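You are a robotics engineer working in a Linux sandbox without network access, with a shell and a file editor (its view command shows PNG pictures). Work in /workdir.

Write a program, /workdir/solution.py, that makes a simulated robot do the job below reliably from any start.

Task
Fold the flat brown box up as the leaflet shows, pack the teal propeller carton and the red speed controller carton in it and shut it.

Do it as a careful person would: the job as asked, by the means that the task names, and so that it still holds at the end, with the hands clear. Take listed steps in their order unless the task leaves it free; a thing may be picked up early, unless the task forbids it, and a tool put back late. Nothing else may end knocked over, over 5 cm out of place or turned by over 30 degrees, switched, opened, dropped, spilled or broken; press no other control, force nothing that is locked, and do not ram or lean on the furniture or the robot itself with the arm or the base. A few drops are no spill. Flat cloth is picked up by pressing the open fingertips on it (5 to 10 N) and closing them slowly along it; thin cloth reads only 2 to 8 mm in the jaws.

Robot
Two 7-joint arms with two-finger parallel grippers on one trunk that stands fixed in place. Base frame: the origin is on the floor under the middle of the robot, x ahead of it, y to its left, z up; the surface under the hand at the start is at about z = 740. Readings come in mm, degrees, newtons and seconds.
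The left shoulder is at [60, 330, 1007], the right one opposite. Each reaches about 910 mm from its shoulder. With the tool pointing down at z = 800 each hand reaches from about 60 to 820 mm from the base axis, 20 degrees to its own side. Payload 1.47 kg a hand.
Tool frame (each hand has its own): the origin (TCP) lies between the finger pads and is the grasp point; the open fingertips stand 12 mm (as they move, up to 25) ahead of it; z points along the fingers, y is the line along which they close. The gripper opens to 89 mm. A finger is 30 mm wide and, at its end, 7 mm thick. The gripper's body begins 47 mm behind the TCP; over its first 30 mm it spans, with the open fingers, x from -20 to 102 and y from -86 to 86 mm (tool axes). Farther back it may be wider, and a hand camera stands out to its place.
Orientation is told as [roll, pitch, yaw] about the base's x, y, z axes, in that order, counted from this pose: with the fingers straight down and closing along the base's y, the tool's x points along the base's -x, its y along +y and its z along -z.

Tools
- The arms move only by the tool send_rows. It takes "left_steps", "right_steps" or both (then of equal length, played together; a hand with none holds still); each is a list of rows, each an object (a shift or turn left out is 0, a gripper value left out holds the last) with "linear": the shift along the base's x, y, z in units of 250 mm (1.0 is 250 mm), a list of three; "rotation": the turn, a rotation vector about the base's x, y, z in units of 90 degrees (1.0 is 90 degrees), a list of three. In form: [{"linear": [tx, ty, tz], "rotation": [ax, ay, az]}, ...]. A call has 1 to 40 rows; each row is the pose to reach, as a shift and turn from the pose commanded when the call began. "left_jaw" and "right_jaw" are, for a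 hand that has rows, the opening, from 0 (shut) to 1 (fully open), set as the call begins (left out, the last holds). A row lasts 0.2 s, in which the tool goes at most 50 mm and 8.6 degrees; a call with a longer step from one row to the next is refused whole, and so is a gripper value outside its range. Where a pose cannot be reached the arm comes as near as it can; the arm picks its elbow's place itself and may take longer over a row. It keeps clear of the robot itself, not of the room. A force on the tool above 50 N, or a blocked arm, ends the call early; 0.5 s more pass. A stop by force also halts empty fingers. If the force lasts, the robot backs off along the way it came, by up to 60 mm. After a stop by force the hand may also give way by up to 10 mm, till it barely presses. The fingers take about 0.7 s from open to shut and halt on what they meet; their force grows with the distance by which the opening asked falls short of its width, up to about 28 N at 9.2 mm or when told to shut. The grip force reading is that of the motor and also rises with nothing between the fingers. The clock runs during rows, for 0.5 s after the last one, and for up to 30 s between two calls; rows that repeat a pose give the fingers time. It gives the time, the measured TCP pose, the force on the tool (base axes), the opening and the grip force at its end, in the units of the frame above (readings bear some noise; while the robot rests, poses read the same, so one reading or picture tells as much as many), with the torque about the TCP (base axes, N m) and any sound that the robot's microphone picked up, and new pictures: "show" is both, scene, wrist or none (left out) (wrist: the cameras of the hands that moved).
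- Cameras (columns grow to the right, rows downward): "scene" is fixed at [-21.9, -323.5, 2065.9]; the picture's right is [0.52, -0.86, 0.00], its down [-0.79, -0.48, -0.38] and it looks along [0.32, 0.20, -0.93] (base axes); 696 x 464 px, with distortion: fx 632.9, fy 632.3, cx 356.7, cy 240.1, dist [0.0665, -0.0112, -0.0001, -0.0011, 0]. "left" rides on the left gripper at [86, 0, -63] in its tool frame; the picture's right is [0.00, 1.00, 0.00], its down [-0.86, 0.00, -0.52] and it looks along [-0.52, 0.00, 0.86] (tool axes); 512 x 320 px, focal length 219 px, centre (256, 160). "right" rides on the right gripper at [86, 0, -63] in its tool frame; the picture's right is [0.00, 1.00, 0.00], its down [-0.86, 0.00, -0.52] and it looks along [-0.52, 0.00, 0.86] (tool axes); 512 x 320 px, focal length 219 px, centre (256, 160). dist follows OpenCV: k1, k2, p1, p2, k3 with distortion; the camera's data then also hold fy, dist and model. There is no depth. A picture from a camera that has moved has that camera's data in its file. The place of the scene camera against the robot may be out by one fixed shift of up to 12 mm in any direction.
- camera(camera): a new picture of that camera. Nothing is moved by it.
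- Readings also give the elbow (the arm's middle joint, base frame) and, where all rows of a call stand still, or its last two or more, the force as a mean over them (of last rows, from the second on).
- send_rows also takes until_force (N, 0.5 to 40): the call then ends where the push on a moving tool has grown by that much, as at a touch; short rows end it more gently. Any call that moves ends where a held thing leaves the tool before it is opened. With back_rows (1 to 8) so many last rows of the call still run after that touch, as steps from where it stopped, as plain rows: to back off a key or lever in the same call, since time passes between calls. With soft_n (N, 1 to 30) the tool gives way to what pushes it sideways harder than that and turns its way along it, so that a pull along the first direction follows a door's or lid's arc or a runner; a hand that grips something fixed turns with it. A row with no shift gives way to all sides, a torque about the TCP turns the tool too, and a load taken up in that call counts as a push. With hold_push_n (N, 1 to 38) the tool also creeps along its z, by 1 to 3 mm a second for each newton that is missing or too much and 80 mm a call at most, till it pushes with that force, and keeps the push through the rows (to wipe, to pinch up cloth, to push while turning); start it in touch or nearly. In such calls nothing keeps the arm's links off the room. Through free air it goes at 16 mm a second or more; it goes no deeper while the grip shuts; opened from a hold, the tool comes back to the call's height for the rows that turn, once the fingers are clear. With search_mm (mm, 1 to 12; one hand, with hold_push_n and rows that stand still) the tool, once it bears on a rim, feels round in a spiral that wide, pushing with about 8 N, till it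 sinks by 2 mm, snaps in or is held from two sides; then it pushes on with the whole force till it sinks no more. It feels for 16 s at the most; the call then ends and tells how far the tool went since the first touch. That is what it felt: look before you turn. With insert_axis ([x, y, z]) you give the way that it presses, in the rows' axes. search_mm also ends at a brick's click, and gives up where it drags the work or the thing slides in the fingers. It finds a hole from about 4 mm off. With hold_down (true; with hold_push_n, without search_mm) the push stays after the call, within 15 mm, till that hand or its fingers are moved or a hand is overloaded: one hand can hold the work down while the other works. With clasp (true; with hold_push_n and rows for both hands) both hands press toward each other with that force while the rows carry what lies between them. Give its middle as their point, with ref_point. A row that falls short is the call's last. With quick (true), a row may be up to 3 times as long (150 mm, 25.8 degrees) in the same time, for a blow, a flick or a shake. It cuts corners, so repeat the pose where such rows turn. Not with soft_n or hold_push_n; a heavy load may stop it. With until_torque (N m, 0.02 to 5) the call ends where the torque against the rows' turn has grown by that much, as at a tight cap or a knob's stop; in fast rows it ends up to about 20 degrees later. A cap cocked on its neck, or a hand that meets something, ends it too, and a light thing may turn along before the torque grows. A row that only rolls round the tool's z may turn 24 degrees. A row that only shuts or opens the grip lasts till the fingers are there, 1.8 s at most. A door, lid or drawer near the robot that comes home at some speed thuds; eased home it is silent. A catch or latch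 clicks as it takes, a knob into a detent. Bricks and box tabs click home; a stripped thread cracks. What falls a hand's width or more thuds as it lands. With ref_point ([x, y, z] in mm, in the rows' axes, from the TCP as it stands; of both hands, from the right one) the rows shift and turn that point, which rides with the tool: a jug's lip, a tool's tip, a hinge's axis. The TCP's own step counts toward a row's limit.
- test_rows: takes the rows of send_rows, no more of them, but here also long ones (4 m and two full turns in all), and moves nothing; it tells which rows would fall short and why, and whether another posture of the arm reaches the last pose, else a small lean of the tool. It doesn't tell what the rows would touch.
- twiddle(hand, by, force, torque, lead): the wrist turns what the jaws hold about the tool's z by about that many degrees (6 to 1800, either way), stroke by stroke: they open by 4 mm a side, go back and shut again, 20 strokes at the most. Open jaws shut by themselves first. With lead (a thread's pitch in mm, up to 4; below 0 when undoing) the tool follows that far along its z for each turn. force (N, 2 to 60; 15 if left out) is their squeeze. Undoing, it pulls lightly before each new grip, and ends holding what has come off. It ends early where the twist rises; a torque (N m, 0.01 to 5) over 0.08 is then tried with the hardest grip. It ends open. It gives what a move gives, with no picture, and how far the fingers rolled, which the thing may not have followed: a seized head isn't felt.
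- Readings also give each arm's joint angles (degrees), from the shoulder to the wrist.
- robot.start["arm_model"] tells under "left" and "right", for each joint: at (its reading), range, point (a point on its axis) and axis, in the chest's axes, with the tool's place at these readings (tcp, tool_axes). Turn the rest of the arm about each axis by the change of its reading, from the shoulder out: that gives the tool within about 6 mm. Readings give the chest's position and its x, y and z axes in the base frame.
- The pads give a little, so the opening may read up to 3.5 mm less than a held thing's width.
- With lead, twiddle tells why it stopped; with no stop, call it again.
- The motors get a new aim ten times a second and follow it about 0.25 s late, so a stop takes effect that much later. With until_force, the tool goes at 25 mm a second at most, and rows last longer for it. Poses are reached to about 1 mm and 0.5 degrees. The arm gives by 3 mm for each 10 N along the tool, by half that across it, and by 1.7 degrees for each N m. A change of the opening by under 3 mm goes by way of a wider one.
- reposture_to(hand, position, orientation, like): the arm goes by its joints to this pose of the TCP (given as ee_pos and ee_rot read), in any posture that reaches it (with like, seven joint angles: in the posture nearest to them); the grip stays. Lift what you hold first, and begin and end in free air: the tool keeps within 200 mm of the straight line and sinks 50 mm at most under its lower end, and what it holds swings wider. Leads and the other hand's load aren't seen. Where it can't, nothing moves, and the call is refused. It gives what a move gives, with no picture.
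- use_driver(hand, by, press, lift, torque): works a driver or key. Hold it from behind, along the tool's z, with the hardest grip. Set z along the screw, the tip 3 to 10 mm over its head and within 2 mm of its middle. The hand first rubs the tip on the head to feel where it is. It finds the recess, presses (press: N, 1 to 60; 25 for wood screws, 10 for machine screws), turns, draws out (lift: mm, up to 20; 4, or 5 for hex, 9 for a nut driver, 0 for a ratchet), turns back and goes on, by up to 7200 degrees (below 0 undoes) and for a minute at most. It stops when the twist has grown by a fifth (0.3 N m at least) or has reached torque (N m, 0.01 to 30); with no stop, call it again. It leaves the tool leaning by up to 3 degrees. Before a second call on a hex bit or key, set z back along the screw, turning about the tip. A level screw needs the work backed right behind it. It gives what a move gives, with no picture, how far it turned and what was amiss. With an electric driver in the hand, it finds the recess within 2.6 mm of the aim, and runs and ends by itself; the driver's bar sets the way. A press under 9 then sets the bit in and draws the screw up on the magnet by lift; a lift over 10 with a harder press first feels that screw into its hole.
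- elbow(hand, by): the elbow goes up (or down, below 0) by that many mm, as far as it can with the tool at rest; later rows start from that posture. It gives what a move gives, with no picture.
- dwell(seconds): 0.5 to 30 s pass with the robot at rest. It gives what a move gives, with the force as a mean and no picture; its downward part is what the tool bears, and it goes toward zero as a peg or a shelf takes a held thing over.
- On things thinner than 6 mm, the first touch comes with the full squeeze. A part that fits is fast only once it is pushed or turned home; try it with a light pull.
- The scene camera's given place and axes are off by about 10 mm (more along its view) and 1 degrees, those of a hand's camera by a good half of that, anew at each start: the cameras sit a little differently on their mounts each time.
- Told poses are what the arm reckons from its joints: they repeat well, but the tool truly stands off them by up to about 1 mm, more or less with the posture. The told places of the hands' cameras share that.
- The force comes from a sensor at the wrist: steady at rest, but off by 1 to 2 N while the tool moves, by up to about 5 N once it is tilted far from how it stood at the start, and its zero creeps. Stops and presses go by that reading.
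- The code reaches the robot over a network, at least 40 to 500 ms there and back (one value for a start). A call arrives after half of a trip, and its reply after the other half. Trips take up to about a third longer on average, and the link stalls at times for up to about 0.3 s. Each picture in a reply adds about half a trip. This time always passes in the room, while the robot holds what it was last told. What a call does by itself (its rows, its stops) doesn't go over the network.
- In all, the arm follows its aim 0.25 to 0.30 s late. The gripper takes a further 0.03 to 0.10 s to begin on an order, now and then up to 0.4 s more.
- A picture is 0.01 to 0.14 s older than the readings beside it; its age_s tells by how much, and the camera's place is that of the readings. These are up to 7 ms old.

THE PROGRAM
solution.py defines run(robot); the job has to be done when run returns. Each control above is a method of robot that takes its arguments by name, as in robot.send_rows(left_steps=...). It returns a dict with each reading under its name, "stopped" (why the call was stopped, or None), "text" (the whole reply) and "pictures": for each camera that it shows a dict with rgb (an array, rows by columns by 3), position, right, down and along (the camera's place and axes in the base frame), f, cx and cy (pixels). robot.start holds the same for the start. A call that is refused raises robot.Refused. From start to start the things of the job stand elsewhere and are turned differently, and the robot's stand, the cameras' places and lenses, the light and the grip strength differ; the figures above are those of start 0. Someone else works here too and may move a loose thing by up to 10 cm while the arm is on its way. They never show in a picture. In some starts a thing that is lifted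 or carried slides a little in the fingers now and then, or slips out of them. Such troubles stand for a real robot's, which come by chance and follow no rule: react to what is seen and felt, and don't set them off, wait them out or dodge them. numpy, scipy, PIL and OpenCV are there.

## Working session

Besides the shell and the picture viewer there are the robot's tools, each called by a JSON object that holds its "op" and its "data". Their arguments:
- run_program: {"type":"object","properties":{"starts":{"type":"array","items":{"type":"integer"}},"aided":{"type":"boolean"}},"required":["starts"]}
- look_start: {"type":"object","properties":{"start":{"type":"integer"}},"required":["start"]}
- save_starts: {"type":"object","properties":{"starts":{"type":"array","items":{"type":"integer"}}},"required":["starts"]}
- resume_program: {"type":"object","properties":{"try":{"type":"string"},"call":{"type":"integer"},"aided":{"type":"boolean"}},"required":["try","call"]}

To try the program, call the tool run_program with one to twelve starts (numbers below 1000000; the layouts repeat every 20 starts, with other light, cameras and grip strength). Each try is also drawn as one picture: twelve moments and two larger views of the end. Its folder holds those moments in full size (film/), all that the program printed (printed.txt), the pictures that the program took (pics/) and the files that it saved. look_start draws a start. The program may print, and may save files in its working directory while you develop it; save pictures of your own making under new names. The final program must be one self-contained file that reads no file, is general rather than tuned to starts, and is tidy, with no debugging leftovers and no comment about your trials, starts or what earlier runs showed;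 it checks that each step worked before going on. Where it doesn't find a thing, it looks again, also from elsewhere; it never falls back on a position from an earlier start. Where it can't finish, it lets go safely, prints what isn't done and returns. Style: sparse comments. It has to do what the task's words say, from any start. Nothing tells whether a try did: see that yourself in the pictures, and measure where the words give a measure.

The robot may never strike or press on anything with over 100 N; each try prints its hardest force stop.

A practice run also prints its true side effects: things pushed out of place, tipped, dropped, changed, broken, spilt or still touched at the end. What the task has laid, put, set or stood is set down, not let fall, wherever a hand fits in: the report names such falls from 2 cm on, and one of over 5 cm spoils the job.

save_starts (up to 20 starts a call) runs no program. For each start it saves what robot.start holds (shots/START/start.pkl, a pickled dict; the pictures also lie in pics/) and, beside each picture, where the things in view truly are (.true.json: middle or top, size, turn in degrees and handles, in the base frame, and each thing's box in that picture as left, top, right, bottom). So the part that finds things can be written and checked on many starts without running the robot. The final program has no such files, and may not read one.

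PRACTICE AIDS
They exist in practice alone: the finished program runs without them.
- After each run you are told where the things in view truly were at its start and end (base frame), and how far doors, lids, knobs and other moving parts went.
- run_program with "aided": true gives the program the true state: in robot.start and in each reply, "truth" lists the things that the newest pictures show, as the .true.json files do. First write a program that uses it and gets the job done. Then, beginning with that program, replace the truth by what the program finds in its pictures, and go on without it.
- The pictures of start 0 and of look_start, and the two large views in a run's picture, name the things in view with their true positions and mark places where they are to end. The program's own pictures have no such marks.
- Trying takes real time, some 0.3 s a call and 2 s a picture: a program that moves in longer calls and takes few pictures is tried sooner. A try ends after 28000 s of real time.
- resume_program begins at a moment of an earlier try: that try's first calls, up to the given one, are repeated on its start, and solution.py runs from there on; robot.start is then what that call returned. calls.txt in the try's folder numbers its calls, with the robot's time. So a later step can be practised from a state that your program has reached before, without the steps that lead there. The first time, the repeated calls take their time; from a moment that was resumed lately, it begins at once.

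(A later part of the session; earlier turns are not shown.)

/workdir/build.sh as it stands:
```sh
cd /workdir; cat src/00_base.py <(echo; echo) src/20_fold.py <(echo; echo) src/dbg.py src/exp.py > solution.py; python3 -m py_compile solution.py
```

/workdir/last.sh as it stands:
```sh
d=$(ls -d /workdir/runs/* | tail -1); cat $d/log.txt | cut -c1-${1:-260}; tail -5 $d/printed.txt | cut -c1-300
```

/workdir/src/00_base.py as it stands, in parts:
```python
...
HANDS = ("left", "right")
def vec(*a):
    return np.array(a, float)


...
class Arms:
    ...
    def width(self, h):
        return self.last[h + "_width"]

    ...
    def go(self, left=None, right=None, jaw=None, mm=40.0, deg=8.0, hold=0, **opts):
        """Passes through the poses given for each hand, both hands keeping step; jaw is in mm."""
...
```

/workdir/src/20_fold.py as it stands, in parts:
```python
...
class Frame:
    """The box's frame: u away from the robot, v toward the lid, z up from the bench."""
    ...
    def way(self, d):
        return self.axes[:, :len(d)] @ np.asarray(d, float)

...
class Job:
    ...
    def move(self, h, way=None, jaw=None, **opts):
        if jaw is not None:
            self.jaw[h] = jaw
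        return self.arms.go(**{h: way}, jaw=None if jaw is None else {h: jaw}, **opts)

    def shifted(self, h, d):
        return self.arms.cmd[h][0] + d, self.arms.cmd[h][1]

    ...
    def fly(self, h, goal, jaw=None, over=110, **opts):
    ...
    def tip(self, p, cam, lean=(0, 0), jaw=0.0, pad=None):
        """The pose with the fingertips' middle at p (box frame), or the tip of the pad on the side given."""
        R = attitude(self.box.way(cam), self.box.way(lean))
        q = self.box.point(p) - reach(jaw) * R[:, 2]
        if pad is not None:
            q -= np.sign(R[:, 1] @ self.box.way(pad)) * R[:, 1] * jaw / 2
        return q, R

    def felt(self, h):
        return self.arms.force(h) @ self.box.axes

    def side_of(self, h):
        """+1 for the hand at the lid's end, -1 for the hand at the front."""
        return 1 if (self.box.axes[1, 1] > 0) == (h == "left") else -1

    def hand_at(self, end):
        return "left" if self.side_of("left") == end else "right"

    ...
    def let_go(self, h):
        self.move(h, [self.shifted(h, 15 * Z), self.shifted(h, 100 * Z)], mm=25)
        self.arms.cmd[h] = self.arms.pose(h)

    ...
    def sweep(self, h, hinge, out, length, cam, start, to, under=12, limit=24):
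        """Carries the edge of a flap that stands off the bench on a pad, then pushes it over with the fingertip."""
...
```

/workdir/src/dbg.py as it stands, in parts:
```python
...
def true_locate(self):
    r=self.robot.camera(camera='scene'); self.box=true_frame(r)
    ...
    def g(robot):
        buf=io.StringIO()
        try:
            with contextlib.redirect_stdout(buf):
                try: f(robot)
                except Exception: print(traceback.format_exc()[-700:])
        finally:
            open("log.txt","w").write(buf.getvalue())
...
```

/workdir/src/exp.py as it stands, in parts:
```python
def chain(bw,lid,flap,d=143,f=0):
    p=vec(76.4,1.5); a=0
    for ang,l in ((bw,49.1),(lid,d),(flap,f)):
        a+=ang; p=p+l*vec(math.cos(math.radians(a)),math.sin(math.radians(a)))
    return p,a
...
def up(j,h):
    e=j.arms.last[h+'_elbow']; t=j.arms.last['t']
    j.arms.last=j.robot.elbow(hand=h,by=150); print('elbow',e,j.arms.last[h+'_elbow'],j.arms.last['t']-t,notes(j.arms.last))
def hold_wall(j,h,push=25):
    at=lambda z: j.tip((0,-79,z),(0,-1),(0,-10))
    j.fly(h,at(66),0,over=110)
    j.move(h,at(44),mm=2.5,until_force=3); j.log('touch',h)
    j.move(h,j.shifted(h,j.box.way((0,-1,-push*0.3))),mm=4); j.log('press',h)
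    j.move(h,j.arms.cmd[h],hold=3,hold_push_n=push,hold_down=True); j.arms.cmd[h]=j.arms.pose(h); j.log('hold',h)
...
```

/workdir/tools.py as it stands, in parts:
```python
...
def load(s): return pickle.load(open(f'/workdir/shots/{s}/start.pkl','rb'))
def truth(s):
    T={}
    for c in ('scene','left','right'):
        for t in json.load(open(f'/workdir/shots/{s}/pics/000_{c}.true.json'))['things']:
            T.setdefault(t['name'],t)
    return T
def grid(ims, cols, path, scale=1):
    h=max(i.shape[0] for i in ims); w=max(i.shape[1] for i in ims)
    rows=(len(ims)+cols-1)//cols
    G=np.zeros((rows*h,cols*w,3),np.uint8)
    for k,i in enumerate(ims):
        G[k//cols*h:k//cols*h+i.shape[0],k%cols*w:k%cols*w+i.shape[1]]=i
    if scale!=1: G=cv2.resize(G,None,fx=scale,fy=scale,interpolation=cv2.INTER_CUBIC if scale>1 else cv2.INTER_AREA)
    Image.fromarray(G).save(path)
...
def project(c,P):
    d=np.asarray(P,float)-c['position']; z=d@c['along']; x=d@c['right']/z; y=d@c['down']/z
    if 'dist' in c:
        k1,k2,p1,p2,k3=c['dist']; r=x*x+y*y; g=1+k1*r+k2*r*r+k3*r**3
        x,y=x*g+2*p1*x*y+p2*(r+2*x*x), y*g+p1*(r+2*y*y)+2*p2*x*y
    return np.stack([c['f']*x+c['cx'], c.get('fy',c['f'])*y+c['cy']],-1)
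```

```bash
cd /workdir && python3 - <<'EOF'
s=open('src/exp.py').read()
s=s[:s.index('@quiet')]+'''def lid_pose(j,t,d,back=0):
    bw=np.interp(t,(0,30,100,180),(0,25,88,90))
    if t<=90:
        p,a=chain(bw,t-bw,0); p=p+(16.5+back,-min(35,p[1]-15))
    else:
        p,a=chain(bw,t-bw,0,d); s,c=math.sin(math.radians(a)),math.cos(math.radians(a))
        p=p+(1.5*s+15,-1.5*c)
    return j.tip((0,*p),(0,1))
@quiet
def run(robot):
    j=Job(robot); j.table=740.; true_locate(j)
    up(j,'right')
    j.sweep('right',(0,268.5),(0,1),40,(1,0),58,140,limit=18)
    j.let_go('left'); true_locate(j); hold_wall(j,'left'); true_locate(j)
    def on(bw,lid,flap,f):
        p,a=chain(bw,lid,flap,143,f)
        return j.tip((0,*p),(1,0),(0,90-a))
    j.fly('right',on(0,0,74,70),40,over=100)
    j.move('right',on(0,0,74,18),mm=15); j.move('right',j.arms.cmd['right'],jaw=0,hold=3); j.log('gripflap','right',j.arms.width('right'))
    j.move('right',[on(55*t,5*t,74,18) for t in (.25,.5,.75,1,.75,.5,.35)],mm=20); j.log('lift','right')
    j.move('right',j.arms.cmd['right'],jaw=40,hold=3); j.move('right',on(20,2,74,80),mm=15); j.log('out','right')
    j.fly('right',lid_pose(j,15,0,15),0,over=150)
    j.move('right',[lid_pose(j,t,108) for t in range(15,101,5)],mm=15); j.log('close','right',100)
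    for t,d in ((115,90),(125,75),(135,60)):
        j.move('right',lid_pose(j,t,d),mm=8,hold=1); j.log('close','right',t)
    j.move('left',[j.shifted('left',j.box.way((0,-3,12))),j.shifted('left',j.box.way((0,-60,30)))],mm=15); j.log('away','left')
    for t,d in ((145,52),(152,48),(158,45)):
        j.move('right',lid_pose(j,t,d),mm=5,hold=1); j.log('close','right',t)
    robot.camera(camera='scene')
'''
open('src/exp.py','w').write(s)
EOF
./build.sh
```

```text
(no output)
```

{"op": "resume_program", "data": {"try": "028_start8", "call": 195, "aided": true}}

```text
start 8: the program ran to its end; ended at 416 s after 28 calls; force stops 0; side effects: spares box lid is still touched; picture: runs/035_start8/film.png
truly, at the start (base frame, mm): flat brown box middle [485.0, 188.0, 741.0], turned -176.0 degrees; teal propeller carton middle [389.0, -320.0, 750.0], turned -37.0 degrees; flat brown box inside top [485.0, 186.0, 743.0], turned -176.0 degrees; red speed controller carton middle [493.0, -232.0, 750.0], turned 114.0 degrees; flat brown box right side middle [374.0, 181.0, 741.0], turned to 0.0 degrees (shut 90.0, open 0.0); flat brown box lid flap middle [504.0, -100.0, 741.0], turned to 0.0 degrees (shut 90.0, open 0.0); flat brown box back wall middle [492.0, 87.0, 741.0], turned to -0.0 degrees (shut 90.0, open 0.0); flat brown box right back ear middle [381.0, 80.0, 741.0], turned to 0.0 degrees (shut 90.0, open 0.0); flat brown box front wall middle [479.0, 289.0, 741.0], turned to -0.0 degrees (shut 90.0, open 0.0); flat brown box right front ear middle [368.0, 283.0, 741.0], turned to -0.0 degrees (shut 90.0, open 0.0); flat brown box right lid wing middle [398.0, -19.0, 741.0], turned to 0.0 degrees (shut 90.0, open 0.0); flat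 brown box wall top middle [477.0, 317.0, 741.0], turned to -0.0 degrees (shut 90.0, open 0.0); flat brown box left side middle [596.0, 195.0, 741.0], turned to 0.0 degrees (shut 90.0, open 0.0); flat brown box lid middle [498.0, -9.0, 741.0], turned to 0.0 degrees (shut 90.0, open 0.0); flat brown box left back ear middle [602.0, 95.0, 741.0], turned to 0.0 degrees (shut 90.0, open 0.0); flat brown box inner wall middle [475.0, 344.0, 741.0], turned to 0.0 degrees (shut 90.0, open 0.0)
truly, at the end (base frame, mm): flat brown box middle [452.0, 204.0, 741.0], turned -175.0 degrees; teal propeller carton middle [389.0, -320.0, 750.0], turned -37.0 degrees; red speed controller carton middle [493.0, -232.0, 750.0], turned 114.0 degrees; flat brown box lid middle [453.0, 191.0, 825.0], turned to 60.6 degrees (shut 90.0, open 0.0); flat brown box back wall middle [459.0, 128.0, 766.0], turned to 90.6 degrees (shut 90.0, open 0.0); flat brown box lid flap middle [446.0, 268.0, 846.0], turned to 70.9 degrees (shut 90.0, open 0.0); flat brown box wall top middle [445.0, 277.0, 791.0], turned to 81.5 degrees (shut 90.0, open 0.0); flat brown box inner wall middle [445.0, 273.0, 767.0], turned to 97.5 degrees (shut 90.0, open 0.0); flat brown box left back ear middle [518.0, 138.0, 767.0], turned to 93.5 degrees (shut 90.0, open 0.0); flat brown box right lid wing middle [370.0, 195.0, 810.0], turned to 90.3 degrees (shut 90.0, open 0.0); flat brown box left lid wing middle [533.0, 210.0, 810.0], turned to 93.2 degrees (shut 90.0, open 0.0); flat brown box right side middle [365.0, 196.0, 766.0], turned to 88.8 degrees (shut 90.0, open 0.0); flat brown box left side middle [538.0, 212.0, 766.0], turned to 88.8 degrees (shut 90.0, open 0.0); box leaflet middle [804.0, 113.0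, 873.0], turned -102.0 degrees; landing pad middle [716.0, 620.0, 741.0], its own corners [[558.0, 787.0, 741.0], [555.0, 460.0, 741.0], [885.0, 462.0, 741.0], [775.0, 643.0, 741.0]], 88% lying open
truly, parts that move: flat brown box right side turns from 90 (shut) to 0 (open) degrees: 0 at the start, 0 to 88.8 on the way, 88.8 at the end; flat brown box lid flap turns from 90 (shut) to 0 (open) degrees: 0 at the start, 0 to 137.1 on the way, 70.9 at the end; flat brown box back wall turns from 90 (shut) to 0 (open) degrees: -0 at the start, -0.2 to 90.6 on the way, 90.6 at the end; flat brown box right back ear turns from 90 (shut) to 0 (open) degrees: 0 at the start, 0 to 94.1 on the way, 94 at the end; flat brown box front wall turns from 90 (shut) to 0 (open) degrees: -0 at the start, -0 to 90.5 on the way, 89.5 at the end; flat brown box right front ear turns from 90 (shut) to 0 (open) degrees: -0 at the start, -0 to -0 on the way, -0 at the end; flat brown box right lid wing turns from 90 (shut) to 0 (open) degrees: 0 at the start, 0 to 90.3 on the way, 90.3 at the end; flat brown box wall top turns from 90 (shut) to 0 (open) degrees: -0 at the start, -0 to 81.5 on the way, 81.5 at the end
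```

```bash
cd /workdir && ./last.sh 200 | sed 's/sL=.*in=[0-9]*//'; tail -1 $(ls -d runs/* | tail -1)/calls.txt
```

```text
elbow [241.0, -429.2, 1222.2] [188.9, -334.9, 1275.1] 2.0 []
364s under r  [1.0 266.6 26.1] F [0.1 0.4 0.0] sR=89 ebL=94 ebR=94 in=98 wL=93 wR=90 flap=64 [0.0 0.0] 0 
366s swept r  [0.4 225.2 25.7] F [-0.6 2.7 1.1] sR=89 ebL=94 ebR=94 in=98 wL=93 wR=90 flap=137 [0.0 0.0] 0 
369s back r  [-0.8 280.4 67.5] F [0.3 -0.1 0.1] sR=89 ebL=94 ebR=94 in=98 wL=93 wR=90 flap=71 [0.0 0.0] 0 
377s touch l stopped [0.8 -78.7 51.6] F [-0.7 -0.7 0.8] sR=89 ebL=94 ebR=94 top=81 in=98 wL=93 wR=90 flap=71 [0.0 0.0] 0 
378s press l  [1.5 -78.8 51.2] F [-6.0 0.2 15.4] sR=89 ebL=94 ebR=94 top=81 in=98 wL=93 wR=90 flap=71 [1.0 0.1] 0 
379s hold l  [1.7 -77.9 51.0] F [-9.2 -1.1 24.6] sR=89 ebL=94 ebR=94 top=81 in=98 wL=93 wR=90 flap=71 [1.0 0.1] 0 
385s gripflap r 3.1  [-0.6 273.6 18.7] F [0.1 1.8 -0.2]  wL=93 wR=90 flap=74 [0.0 0.0] 0 
390s lift r  [-0.1 254.6 88.0] F [1.0 1.2 0.7]  bw=19 lid=3 wL=93 wR=90 flap=73 [1.0 0.1] 0 
393s out r  [-1.0 246.9 151.2] F [-0.1 -0.5 -0.1]  bw=14 lid=1 wL=93 wR=90 flap=71 [1.0 0.1] 0 
405s close r 100  [-1.0 75.4 156.7] F [-0.5 0.6 0.0]  bw=88 lid=11 wL=93 wR=90 flap=71 [2.0 0.2] 0 
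407s close r 115  [-0.8 56.8 132.5] F [-0.7 1.1 1.0]  bw=91 lid=23 wL=93 wR=90 flap=71 [2.0 0.2] 0 
408s close r 125  [-0.6 51.0 113.3] F [0.6 0.9 1.1]  bw=91 lid=33 wL=93 wR=90 flap=71 [2.0 0.2] 0 
410s close r 135  [-0.7 51.5 94.4] F [0.6 0.6 1.9]  bw=91 lid=43 wL=93 wR=90 flap=71 [2.0 0.2] 0 
412s away l  [0.2 -138.9 68.6] F [-0.3 -0.5 0.3]  bw=91 lid=42 wL=93 wR=90 flap=71 [2.2 -1.8] 0 
413s close r 145  [-0.1 50.2 82.8] F [0.4 0.6 2.7]  bw=91 lid=47 wL=93 wR=90 flap=71 [2.7 -7.8] 0 
414s close r 152  [-0.6 49.4 75.0] F [-0.8 0.3 3.0]  bw=91 lid=55 wL=93 wR=90 flap=71 [2.7 -7.8] 0 
416s close r 158  [-0.3 49.4 70.6] F [0.3 0.1 3.1]  bw=91 lid=60 wL=93 wR=90 flap=71 [2.7 -7.8] 0 
223 416.0 s camera
```

```bash
cd /workdir && python3 - <<'EOF'
s=open('src/exp.py').read()
s=s[:s.index('@quiet')]+'''@quiet
def run(robot):
    j=Job(robot); j.table=740.; true_locate(j)
    def corner(v,z,lean=25):
        c,s=math.cos(math.radians(lean)),math.sin(math.radians(lean))
        return j.tip((0,v-15*c,z-15*s),(0,-1),(0,-lean))
    j.move('right',lid_pose(j,159,42),mm=4,hold=1); j.log('close','right')
    j.move('left',corner(-105,82),mm=15); j.log('ready','left')
    for v in (-85,-75,-68,-63):
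        j.move('left',corner(v,80),mm=4,hold=1); j.log('tuck','left',v)
    for t,z in ((163,73),(167,66),(171,63)):
        j.arms.go(left=corner(-63,z),right=lid_pose(j,t,42),mm=3,hold=1); j.log('down','left',t); j.log('down','right',t)
    j.move('left',corner(-100,70),mm=10); j.log('off','left')
    j.move('right',[j.shifted('right',15*Z),j.shifted('right',j.box.way((0,100,60)))],mm=15,hold=3); j.log('off','right')
    robot.camera(camera='scene'); true_locate(j)
    at=lambda z: j.tip((0,-45,z),(0,-1),(0,0))
    j.fly('left',at(115),0,over=140)
    j.move('left',at(40),mm=4,until_force=15); j.log('press','left')
    j.move('left',at(110),mm=10,hold=5); j.log('free','left')
    j.arms.last=robot.dwell(seconds=15); true_locate(j); j.move('left',at(150)); j.log('later','left')
'''
open('src/exp.py','w').write(s)
EOF
./build.sh
```

```text
(no output)
```

{"op": "resume_program", "data": {"try": "035_start8", "call": 223, "aided": true}}

```text
start 8: the program ran to its end; ended at 462 s after 20 calls; force stops 0; side effects: none; picture: runs/036_start8/film.png
truly, at the start (base frame, mm): flat brown box middle [485.0, 188.0, 741.0], turned -176.0 degrees; teal propeller carton middle [389.0, -320.0, 750.0], turned -37.0 degrees; flat brown box inside top [485.0, 186.0, 743.0], turned -176.0 degrees; red speed controller carton middle [493.0, -232.0, 750.0], turned 114.0 degrees; flat brown box right side middle [374.0, 181.0, 741.0], turned to 0.0 degrees (shut 90.0, open 0.0); flat brown box lid flap middle [504.0, -100.0, 741.0], turned to 0.0 degrees (shut 90.0, open 0.0); flat brown box back wall middle [492.0, 87.0, 741.0], turned to -0.0 degrees (shut 90.0, open 0.0); flat brown box right back ear middle [381.0, 80.0, 741.0], turned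 to 0.0 degrees (shut 90.0, open 0.0); flat brown box front wall middle [479.0, 289.0, 741.0], turned to -0.0 degrees (shut 90.0, open 0.0); flat brown box right front ear middle [368.0, 283.0, 741.0], turned to -0.0 degrees (shut 90.0, open 0.0); flat brown box right lid wing middle [398.0, -19.0, 741.0], turned to 0.0 degrees (shut 90.0, open 0.0); flat brown box wall top middle [477.0, 317.0, 741.0], turned to -0.0 degrees (shut 90.0, open 0.0); flat brown box left side middle [596.0, 195.0, 741.0], turned to 0.0 degrees (shut 90.0, open 0.0); flat brown box lid middle [498.0, -9.0, 741.0], turned to 0.0 degrees (shut 90.0, open 0.0); flat brown box left back ear middle [602.0, 95.0, 741.0], turned to 0.0 degrees (shut 90.0, open 0.0); flat brown box inner wall middle [475.0, 344.0, 741.0], turned to 0.0 degrees (shut 90.0, open 0.0)
truly, at the end (base frame, mm): flat brown box middle [453.0, 228.0, 741.0], turned -175.0 degrees; teal propeller carton middle [389.0, -320.0, 750.0], turned -37.0 degrees; flat brown box inside top [453.0, 226.0, 743.0], turned -175.0 degrees; red speed controller carton middle [493.0, -232.0, 750.0], turned 114.0 degrees; flat brown box lid middle [461.0, 126.0, 851.0], turned to 43.9 degrees (shut 90.0, open 0.0); flat brown box lid flap middle [459.0, 151.0, 927.0], turned to 71.7 degrees (shut 90.0, open 0.0); flat brown box right lid wing middle [378.0, 139.0, 852.0], turned to 90.3 degrees (shut 90.0, open 0.0); flat brown box wall top middle [447.0, 301.0, 791.0], turned to 81.5 degrees (shut 90.0, open 0.0); flat brown box left lid wing middle [540.0, 152.0, 852.0], turned to 93.1 degrees (shut 90.0, open 0.0); flat brown box back wall middle [460.0, 136.0, 761.0], turned to 50.6 degrees (shut 90.0, open 0.0); flat brown box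 inner wall middle [448.0, 298.0, 767.0], turned to 97.6 degrees (shut 90.0, open 0.0); flat brown box front wall middle [447.0, 305.0, 766.0], turned to 89.5 degrees (shut 90.0, open 0.0); flat brown box right back ear middle [400.0, 151.0, 767.0], turned to 90.8 degrees (shut 90.0, open 0.0); flat brown box left back ear middle [518.0, 161.0, 767.0], turned to 91.8 degrees (shut 90.0, open 0.0); flat brown box right side middle [366.0, 221.0, 766.0], turned to 88.8 degrees (shut 90.0, open 0.0); flat brown box left side middle [540.0, 235.0, 766.0], turned to 88.8 degrees (shut 90.0, open 0.0)
truly, parts that move: flat brown box right side turns from 90 (shut) to 0 (open) degrees: 0 at the start, 0 to 88.8 on the way, 88.8 at the end; flat brown box lid flap turns from 90 (shut) to 0 (open) degrees: 0 at the start, 0 to 137.1 on the way, 71.7 at the end; flat brown box back wall turns from 90 (shut) to 0 (open) degrees: -0 at the start, -0.2 to 90.6 on the way, 50.6 at the end; flat brown box right back ear turns from 90 (shut) to 0 (open) degrees: 0 at the start, 0 to 94.1 on the way, 90.8 at the end; flat brown box front wall turns from 90 (shut) to 0 (open) degrees: -0 at the start, -0 to 89.5 on the way, 89.5 at the end; flat brown box right front ear turns from 90 (shut) to 0 (open) degrees: -0 at the start, -0 to -0 on the way, -0 at the end; flat brown box right lid wing turns from 90 (shut) to 0 (open) degrees: 0 at the start, 0 to 90.3 on the way, 90.3 at the end; flat brown box wall top turns from 90 (shut) to 0 (open) degrees: -0 at the start, -0 to 81.5 on the way, 81.5 at the end
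```

```bash
cd /workdir && ./last.sh 230 | sed 's/s[LR]=.*in=[0-9]*//'; tail -1 $(ls -d runs/* | tail -1)/calls.txt
```

```text
418s close r  [-0.4 53.8 65.7] F [0.0 0.7 3.0]  bw=91 lid=68 wL=93 wR=90 flap=71 [2.2 -1.8] 0 
419s ready l  [0.0 -119.0 75.3] F [-0.3 -0.3 0.1]  bw=91 lid=68 wL=93 wR=90 flap=71 [2.2 -1.8] 0 
421s tuck l -85  [-0.4 -99.4 73.8] F [-0.4 -0.3 0.6]  bw=91 lid=68 wL=93 wR=90 flap=71 [2.2 -1.8] 0 
423s tuck l -75  [-0.0 -89.3 73.5] F [-0.6 -1.3 0.4]  bw=90 lid=69 wL=93 wR=90 flap=77 [2.2 -1.8] 0 
424s tuck l -68  [-0.1 -82.1 73.8] F [-0.1 -2.2 0.6]  bw=90 lid=68 wL=93 wR=90 flap=91 [2.2 -1.8] 0 
425s tuck l -63  [-0.1 -78.1 73.9] F [0.5 -2.6 0.7]  bw=90 lid=68 wL=93 wR=90 flap=100 [2.2 -1.8] 0 
427s down l 163  [-0.1 -77.6 66.6] F [-0.1 -2.2 0.6]  bw=91 lid=70 wL=93 wR=90 flap=104 [2.2 -1.8] 0 
427s down r 163  [0.3 53.4 64.4] F [-1.0 1.6 4.4]  bw=91 lid=70 wL=93 wR=90 flap=104 [2.2 -1.8] 0 
428s down l 167  [-0.2 -77.6 59.4] F [-0.2 -2.4 0.4]  bw=91 lid=73 wL=93 wR=90 flap=107 [2.2 -1.8] 0 
428s down r 167  [0.2 52.7 62.1] F [-1.4 2.8 5.5]  bw=91 lid=73 wL=93 wR=90 flap=107 [2.2 -1.8] 0 
429s down l 171  [0.4 -77.0 56.0] F [-0.0 -2.9 0.5]  bw=91 lid=75 wL=93 wR=90 flap=110 [3.2 -1.7] 0 
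429s down r 171  [0.4 52.1 61.3] F [-2.2 4.2 7.5]  bw=91 lid=75 wL=93 wR=90 flap=110 [3.2 -1.7] 0 
431s off l  [-0.5 -113.9 63.6] F [-0.3 -0.5 0.6]  bw=91 lid=79 wL=93 wR=90 flap=97 [3.2 -1.7] 0 
434s off r  [0.1 151.1 116.9] F [0.1 0.0 -0.4]  bw=51 lid=44 wL=93 wR=90 flap=72 [3.1 -23.8] 0 
442s press l  [0.4 -45.2 39.7] F [-0.2 -0.3 0.1]  bw=51 lid=44 wL=93 wR=90 flap=72 [0.0 0.0] 0 
445s free l  [-0.2 -45.7 109.6] F [-0.3 -0.2 0.1]  bw=51 lid=44 wL=93 wR=90 flap=72 [0.0 0.0] 0 
462s later l  [-0.6 -45.6 149.9] F [0.0 -0.3 -0.2]  bw=51 lid=44 wL=93 wR=90 flap=72 [0.0 0.0] 0 
243 461.5 s send_rows
```

```bash
cd /workdir && tail -12 runs/036_start8/calls.txt | head -4; python3 - <<'EOF'
s=open('src/exp.py').read()
s=s[:s.index('@quiet')]+'''@quiet
def run(robot):
    j=Job(robot); j.table=740.; true_locate(j)
    at=lambda z,v=-52: j.tip((0,v,z),(0,-1),(0,-15))
    j.move('left',[at(100,-110),at(100)],mm=15); j.log('over','left')
    for z in (75,68,62,58,55,52,49,46):
        j.move('left',at(z),mm=4,hold=1); j.log('press','left',z)
        if j.felt('left')[2]>14: break
    j.move('right',[j.shifted('right',15*Z),j.shifted('right',j.box.way((0,100,60)))],mm=15,hold=3); j.log('off','right')
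    for z in (54,58,65,110):
        j.move('left',at(z),mm=5,hold=3); j.log('free','left',z)
    j.move('left',at(150,-150)); j.arms.last=robot.dwell(seconds=15); j.move('left',at(160,-150)); j.log('later','left')
'''
open('src/exp.py','w').write(s)
EOF
./build.sh
```

```text
232 428.3 s send_rows
233 429.4 s send_rows
234 430.9 s send_rows
235 434.0 s send_rows
```

{"op": "resume_program", "data": {"try": "036_start8", "call": 234, "aided": true}}

```text
start 8: the program ran to its end; ended at 473 s after 18 calls; force stops 0; side effects: none; picture: runs/037_start8/film.png
truly, at the start (base frame, mm): flat brown box middle [485.0, 188.0, 741.0], turned -176.0 degrees; teal propeller carton middle [389.0, -320.0, 750.0], turned -37.0 degrees; flat brown box inside top [485.0, 186.0, 743.0], turned -176.0 degrees; red speed controller carton middle [493.0, -232.0, 750.0], turned 114.0 degrees; flat brown box right side middle [374.0, 181.0, 741.0], turned to 0.0 degrees (shut 90.0, open 0.0); flat brown box lid flap middle [504.0, -100.0, 741.0], turned to 0.0 degrees (shut 90.0, open 0.0); flat brown box back wall middle [492.0, 87.0, 741.0], turned to -0.0 degrees (shut 90.0, open 0.0); flat brown box right back ear middle [381.0, 80.0, 741.0], turned to 0.0 degrees (shut 90.0, open 0.0); flat brown box front wall middle [479.0, 289.0, 741.0], turned to -0.0 degrees (shut 90.0, open 0.0); flat brown box right front ear middle [368.0, 283.0, 741.0], turned to -0.0 degrees (shut 90.0, open 0.0); flat brown box right lid wing middle [398.0, -19.0, 741.0], turned to 0.0 degrees (shut 90.0, open 0.0); flat brown box wall top middle [477.0, 317.0, 741.0], turned to -0.0 degrees (shut 90.0, open 0.0); flat brown box left side middle [596.0, 195.0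, 741.0], turned to 0.0 degrees (shut 90.0, open 0.0); flat brown box lid middle [498.0, -9.0, 741.0], turned to 0.0 degrees (shut 90.0, open 0.0); flat brown box left back ear middle [602.0, 95.0, 741.0], turned to 0.0 degrees (shut 90.0, open 0.0); flat brown box inner wall middle [475.0, 344.0, 741.0], turned to 0.0 degrees (shut 90.0, open 0.0)
truly, at the end (base frame, mm): flat brown box middle [455.0, 206.0, 741.0], turned -175.0 degrees; teal propeller carton middle [389.0, -320.0, 750.0], turned -37.0 degrees; flat brown box back wall middle [461.0, 128.0, 766.0], turned to 87.7 degrees (shut 90.0, open 0.0); flat brown box right back ear middle [402.0, 128.0, 766.0], turned to 90.5 degrees (shut 90.0, open 0.0); flat brown box left back ear middle [520.0, 138.0, 766.0], turned to 90.6 degrees (shut 90.0, open 0.0); flat brown box wall top middle [448.0, 279.0, 791.0], turned to 81.5 degrees (shut 90.0, open 0.0); flat brown box lid middle [455.0, 199.0, 787.0], turned to 94.8 degrees (shut 90.0, open 0.0); flat brown box front wall middle [448.0, 282.0, 766.0], turned to 89.5 degrees (shut 90.0, open 0.0); flat brown box inner wall middle [449.0, 275.0, 767.0], turned to 97.6 degrees (shut 90.0, open 0.0); flat brown box lid flap middle [449.0, 271.0, 764.0], turned to 85.0 degrees (shut 90.0, open 0.0); flat brown box right lid wing middle [373.0, 194.0, 769.0], turned to 90.3 degrees (shut 90.0, open 0.0); flat brown box left lid wing middle [536.0, 208.0, 769.0], turned to 93.0 degrees (shut 90.0, open 0.0); flat brown box right side middle [368.0, 198.0, 766.0], turned to 89.7 degrees (shut 90.0, open 0.0); flat brown box left side middle [541.0, 213.0, 766.0], turned to 89.7 degrees (shut 90.0, open 0.0); box leaflet middle [804.0, 113.0, 873.0], turned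 -102.0 degrees; landing pad middle [716.0, 620.0, 741.0], its own corners [[558.0, 787.0, 741.0], [555.0, 460.0, 741.0], [885.0, 462.0, 741.0], [775.0, 643.0, 741.0]], 88% lying open
truly, parts that move: flat brown box right side turns from 90 (shut) to 0 (open) degrees: 0 at the start, 0 to 89.7 on the way, 89.7 at the end; flat brown box lid flap turns from 90 (shut) to 0 (open) degrees: 0 at the start, 0 to 109.8 on the way, 85 at the end; flat brown box back wall turns from 90 (shut) to 0 (open) degrees: -0 at the start, -0 to 90.6 on the way, 87.7 at the end; flat brown box right back ear turns from 90 (shut) to 0 (open) degrees: 0 at the start, 0 to 94 on the way, 90.5 at the end; flat brown box front wall turns from 90 (shut) to 0 (open) degrees: -0 at the start, -0 to 89.5 on the way, 89.5 at the end; flat brown box right front ear turns from 90 (shut) to 0 (open) degrees: -0 at the start, -0 to -0 on the way, -0 at the end; flat brown box right lid wing turns from 90 (shut) to 0 (open) degrees: 0 at the start, 0 to 90.3 on the way, 90.3 at the end; flat brown box wall top turns from 90 (shut) to 0 (open) degrees: -0 at the start, -0 to 81.5 on the way, 81.5 at the end
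```

```bash
cd /workdir && ./last.sh 230 | sed 's/s[LR]=.*in=[0-9]*//'; tail -1 $(ls -d runs/* | tail -1)/calls.txt
```

```text
433s over l  [-0.7 -52.5 99.7] F [-0.0 -0.7 0.4]  bw=90 lid=80 wL=93 wR=90 flap=97 [0.0 0.0] 0 
436s press l 75  [0.6 -52.4 74.7] F [-0.2 -0.7 0.5]  bw=90 lid=83 wL=93 wR=90 flap=95 [0.0 0.0] 0 
437s press l 68  [-0.1 -52.3 67.9] F [-0.5 -0.3 0.5]  bw=88 lid=87 wL=93 wR=90 flap=91 [-1.0 -0.1] 0 
438s press l 62  [0.4 -52.4 62.1] F [0.1 -0.7 1.2]  bw=87 lid=90 wL=93 wR=90 flap=89 [0.0 0.0] 0 
439s press l 58  [0.4 -52.4 58.0] F [0.1 -1.0 1.6]  bw=87 lid=91 wL=93 wR=90 flap=88 [0.0 0.0] 0 
441s press l 55  [0.3 -52.6 55.2] F [0.2 -0.4 1.3]  bw=88 lid=92 wL=93 wR=90 flap=87 [0.0 0.0] 0 
442s press l 52  [0.3 -52.6 52.2] F [-0.1 -0.9 1.4]  bw=88 lid=93 wL=93 wR=90 flap=86 [0.0 0.0] 0 
443s press l 49  [0.4 -52.7 49.5] F [0.3 -0.6 1.7]  bw=88 lid=94 wL=93 wR=90 flap=86 [0.0 0.0] 0 
444s press l 46  [0.6 -52.3 48.0] F [-1.8 -0.3 6.2]  bw=88 lid=95 wL=93 wR=90 flap=85 [0.0 0.0] 0 
447s off r  [-2.9 153.4 117.0] F [-0.1 0.2 -0.4]  bw=88 lid=95 wL=93 wR=90 flap=85 [0.0 0.0] 0 
449s free l 54  [-0.0 -52.3 53.7] F [-0.2 -0.3 0.2]  bw=88 lid=95 wL=93 wR=90 flap=85 [0.0 0.0] 0 
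450s free l 58  [-0.2 -52.2 57.9] F [-0.0 -0.6 0.3]  bw=88 lid=95 wL=93 wR=90 flap=85 [0.0 0.0] 0 
452s free l 65  [-0.1 -52.3 64.5] F [-0.2 -0.7 0.3]  bw=88 lid=95 wL=93 wR=90 flap=85 [0.0 0.0] 0 
455s free l 110  [0.4 -52.8 110.0] F [-0.2 -0.5 0.0]  bw=88 lid=95 wL=93 wR=90 flap=85 [0.0 0.0] 0 
473s later l  [-0.7 -150.4 159.0] F [-0.4 -0.4 0.3]  bw=88 lid=95 wL=93 wR=90 flap=85 [0.0 0.0] 0 
252 473.2 s send_rows
```

View /workdir/runs/037_start8/film.png

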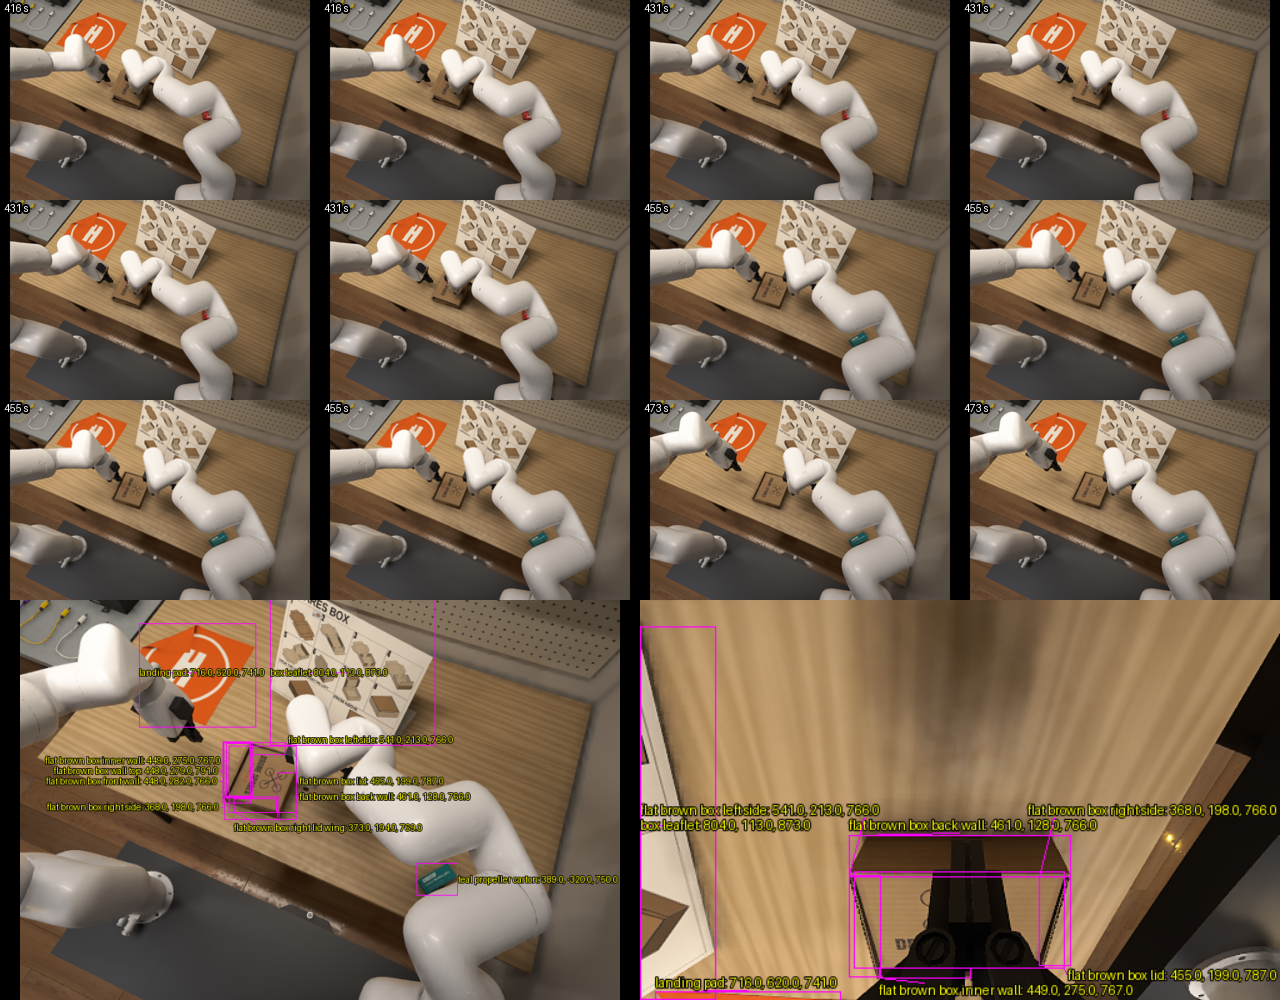

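```bash
cd /workdir && ls runs/002*/pics runs/003*/pics 2>/dev/null | head -40; ls pics start0
```

```text
runs/002_start0/pics:
000_left.json
000_left.png
000_right.json
000_right.png
000_scene.json
000_scene.png
002_left.json
002_left.png
003_left.json
003_left.png
005_left.json
005_left.png
006_left.json
006_left.png
007_left.json
007_left.png
009_left.json
009_left.png
010_left.json
010_left.png
011_left.json
011_left.png
013_left.json
013_left.png
014_left.json
014_left.png
015_left.json
015_left.png
018_scene.json
018_scene.png

runs/003_start8/pics:
000_left.json
000_left.png
000_right.json
000_right.png
000_scene.json
000_scene.png
001_left.json
pics:

start0:
pics
```

```bash
cd /workdir && cat >> tools.py <<'EOF'
def ortho(c,x0,x1,y0,y1,s,z=741):
    xs=np.arange(x1,x0,-s); ys=np.arange(y1,y0,-s)
    Xg,Yg=np.meshgrid(xs,ys,indexing='ij'); P=np.stack([Xg,Yg,np.full_like(Xg,z,dtype=float)],-1)
    uv=project(c,P).astype(np.float32)
    return cv2.remap(c['rgb'],uv[...,0],uv[...,1],cv2.INTER_CUBIC)
EOF
python3 -c "
from tools import *
ims=[]
for s in range(20):
    c=load(s)['pictures']['scene']; c={k:(np.array(v) if isinstance(v,(list,tuple)) else v) for k,v in c.items()}
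    o=ortho(c,100,950,-650,750,3.5).copy()
    for x in (300,500,700): cv2.line(o,(0,int((950-x)/3.5)),(8,int((950-x)/3.5)),(0,255,255),1)
    cv2.line(o,(int(750/3.5),235),(int(750/3.5),243),(0,255,255),1)
    cv2.putText(o,str(s),(10,20),0,0.6,(255,255,0),2); ims.append(o)
grid(ims,4,'tmp/a.png')
"
```

```text
(no output)
```

View /workdir/tmp/a.png

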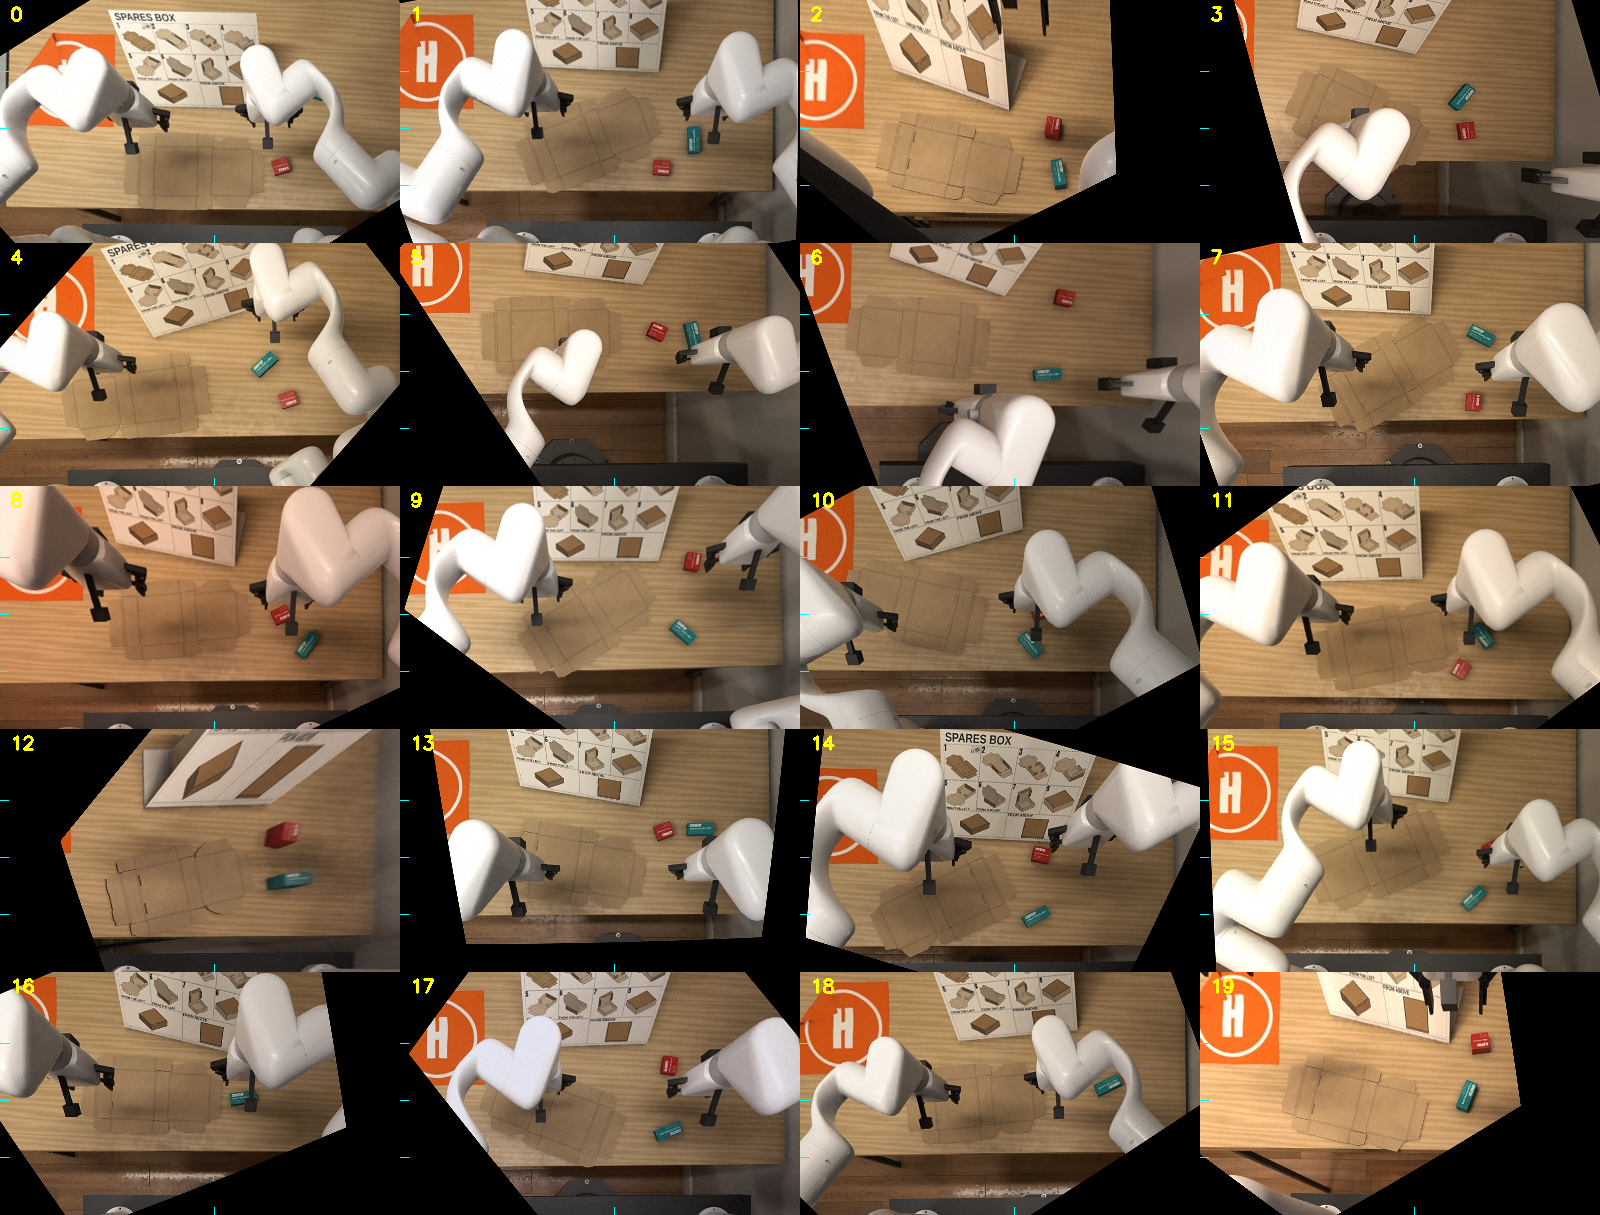

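```bash
cd /workdir && cat > tmp/reach.py <<'EOF'
import sys; sys.path.insert(0,'/workdir')
from tools import *
exec(open('/workdir/src/00_base.py').read()); exec(open('/workdir/src/20_fold.py').read())
SH={'left':vec(60,330,1007),'right':vec(60,-330,1007)}
def need(h,p,R):
    f=p-247*R[:,2]-SH[h]; a=f@R[:,2]; r=np.linalg.norm(f-a*R[:,2])
    return math.hypot(a,r-76)
def poses(j):
    F,L=j.hand_at(-1),j.hand_at(1); o={}
    o['farside']=('left',j.tip((144,0,0),(0,1),(7,0),40,(1,0)))
    o['holdR']=('right',j.tip((0,16*j.side_of('right'),0),(1,0),(0,30*j.side_of('right'))))
    for h in HANDS:
        e=j.side_of(h); o['ear'+h[0]]=(h,j.tip((122,e*105,16),(0,e))); o['pinch'+h[0]]=(h,j.tip((85,e*41,16),(0,e)))
    o['roll']=(F,j.tip((0,-36,46),(1,0)))
    o['lidhold']=(F,j.tip((0,160,3),(1,0),(0,-30)))
    o['wing']=(L,j.tip((131,205,0),(0,1),(7,0),40,(1,0)))
    o['close']=(L,j.tip((0,55,65),(0,1)))
    o['pack']=('right',j.tip((33,0,8),(1,0)))
    o['packup']=('right',j.tip((33,0,90),(1,0)))
    return o
if __name__=='__main__':
    j=Job.__new__(Job)
    for lid in (-1,1):
        print('lid','right' if lid<0 else 'left')
        for x in (380,420,460,500,540):
            row=[]
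            for y in (0,50,100,150,200,250,300):
                j.box=Frame((x,y,740),(0,lid)); w={k:need(h,*p) for k,(h,p) in poses(j).items()}
                k=max(w,key=w.get); w2={a:b for a,b in w.items() if not a.startswith('pack')}; k2=max(w2,key=w2.get); row.append(f"{w2[k2]:.0f}{k2[:7]:7s}/{w['pack']:.0f}")
            print(x,' '.join(row))
    edge=[225,285,245,390,265,430,385,300,275,315,345,210,225,305,200,315,330,275,305,285]
    for s in range(20):
        T=truth(s); b=T['flat brown box']; g=lambda n:T.get(n,{}).get('centre',[0,0])[:2]
        print(s,edge[s],b['centre'][:2],b['yaw'],g('teal propeller carton'),g('red speed controller carton'),g('box leaflet'),T.get('box leaflet',{}).get('yaw'))
EOF
python3 tmp/reach.py
```

```text
lid right
380 505farside/407 478farside/443 486pinchr /480 522pinchr /520 559pinchr /561 599pinchr /603 639pinchr /646
420 538farside/437 513farside/471 515pinchr /507 549pinchr /545 586pinchr /584 623pinchr /625 663pinchr /667
460 572farside/469 548farside/500 546pinchr /534 579pinchr /571 613pinchr /609 649pinchr /648 687pinchr /689
500 607farside/501 584farside/531 578pinchr /563 609pinchr /598 642pinchr /634 677pinchr /673 713pinchr /712
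540 642farside/534 621farside/563 610pinchr /594 640pinchr /627 672pinchr /662 705pinchr /698 740pinchr /737
lid left
380 505farside/407 478farside/443 490lidhold/480 532lidhold/520 575lidhold/561 619lidhold/603 663lidhold/646
420 538farside/437 513farside/471 515pinchr /507 553lidhold/545 595lidhold/584 638lidhold/625 681lidhold/667
460 572farside/469 548farside/500 546pinchr /534 579pinchr /571 617lidhold/609 658lidhold/648 701lidhold/689
500 607farside/501 584farside/531 578pinchr /563 609pinchr /598 642pinchr /634 681lidhold/673 722lidhold/712
540 642farside/534 621farside/563 610pinchr /594 640pinchr /627 672pinchr /662 705pinchr /698 744lidhold/737
0 225 [351.0, 137.0] 180.0 [636.0, -337.0] [369.0, -232.0] [0, 0] None
1 285 [425.0, 166.0] -159.0 [442.0, -257.0] [346.0, -147.0] [0, 0] None
2 245 [416.0, 276.0] 169.0 [351.0, -167.0] [511.0, -147.0] [734.0, 176.0] -108.0
3 390 [540.0, 258.0] 156.0 [591.0, -155.0] [476.0, -171.0] [0, 0] None
4 265 [411.0, 163.0] 7.0 [511.0, -212.0] [391.0, -289.0] [0, 0] None
5 430 [624.0, 290.0] -179.0 [616.0, -267.0] [628.0, -143.0] [0, 0] None
6 385 [604.0, 266.0] -6.0 [478.0, -115.0] [740.0, -172.0] [0, 0] None
7 300 [454.0, 142.0] -152.0 [604.0, -225.0] [378.0, -196.0] [0, 0] None
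8 275 [485.0, 188.0] -176.0 [389.0, -320.0] [493.0, -232.0] [0, 0] None
9 315 [470.0, 155.0] -150.0 [441.0, -232.0] [688.0, -273.0] [0, 0] None
10 345 [530.0, 288.0] -13.0 [407.0, -48.0] [522.0, -82.0] [0, 0] None
11 210 [393.0, 163.0] -169.0 [435.0, -232.0] [320.0, -158.0] [0, 0] None
12 225 [377.0, 202.0] -167.0 [399.0, -204.0] [548.0, -177.0] [0, 0] None
13 305 [502.0, 211.0] 170.0 [611.0, -291.0] [605.0, -165.0] [0, 0] None
14 200 [394.0, 178.0] 24.0 [321.0, -86.0] [534.0, -105.0] [686.0, 23.0] -93.0
15 315 [523.0, 57.0] 23.0 [356.0, -222.0] [522.0, -285.0] [0, 0] None
16 330 [517.0, 286.0] 177.0 [502.0, -101.0] [603.0, -194.0] [0, 0] None
17 275 [429.0, 166.0] -21.0 [385.0, -173.0] [611.0, -179.0] [0, 0] None
18 305 [496.0, 218.0] -176.0 [549.0, -312.0] [614.0, -200.0] [0, 0] None
19 285 [484.0, 307.0] 167.0 [492.0, -142.0] [667.0, -182.0] [0, 0] None
```

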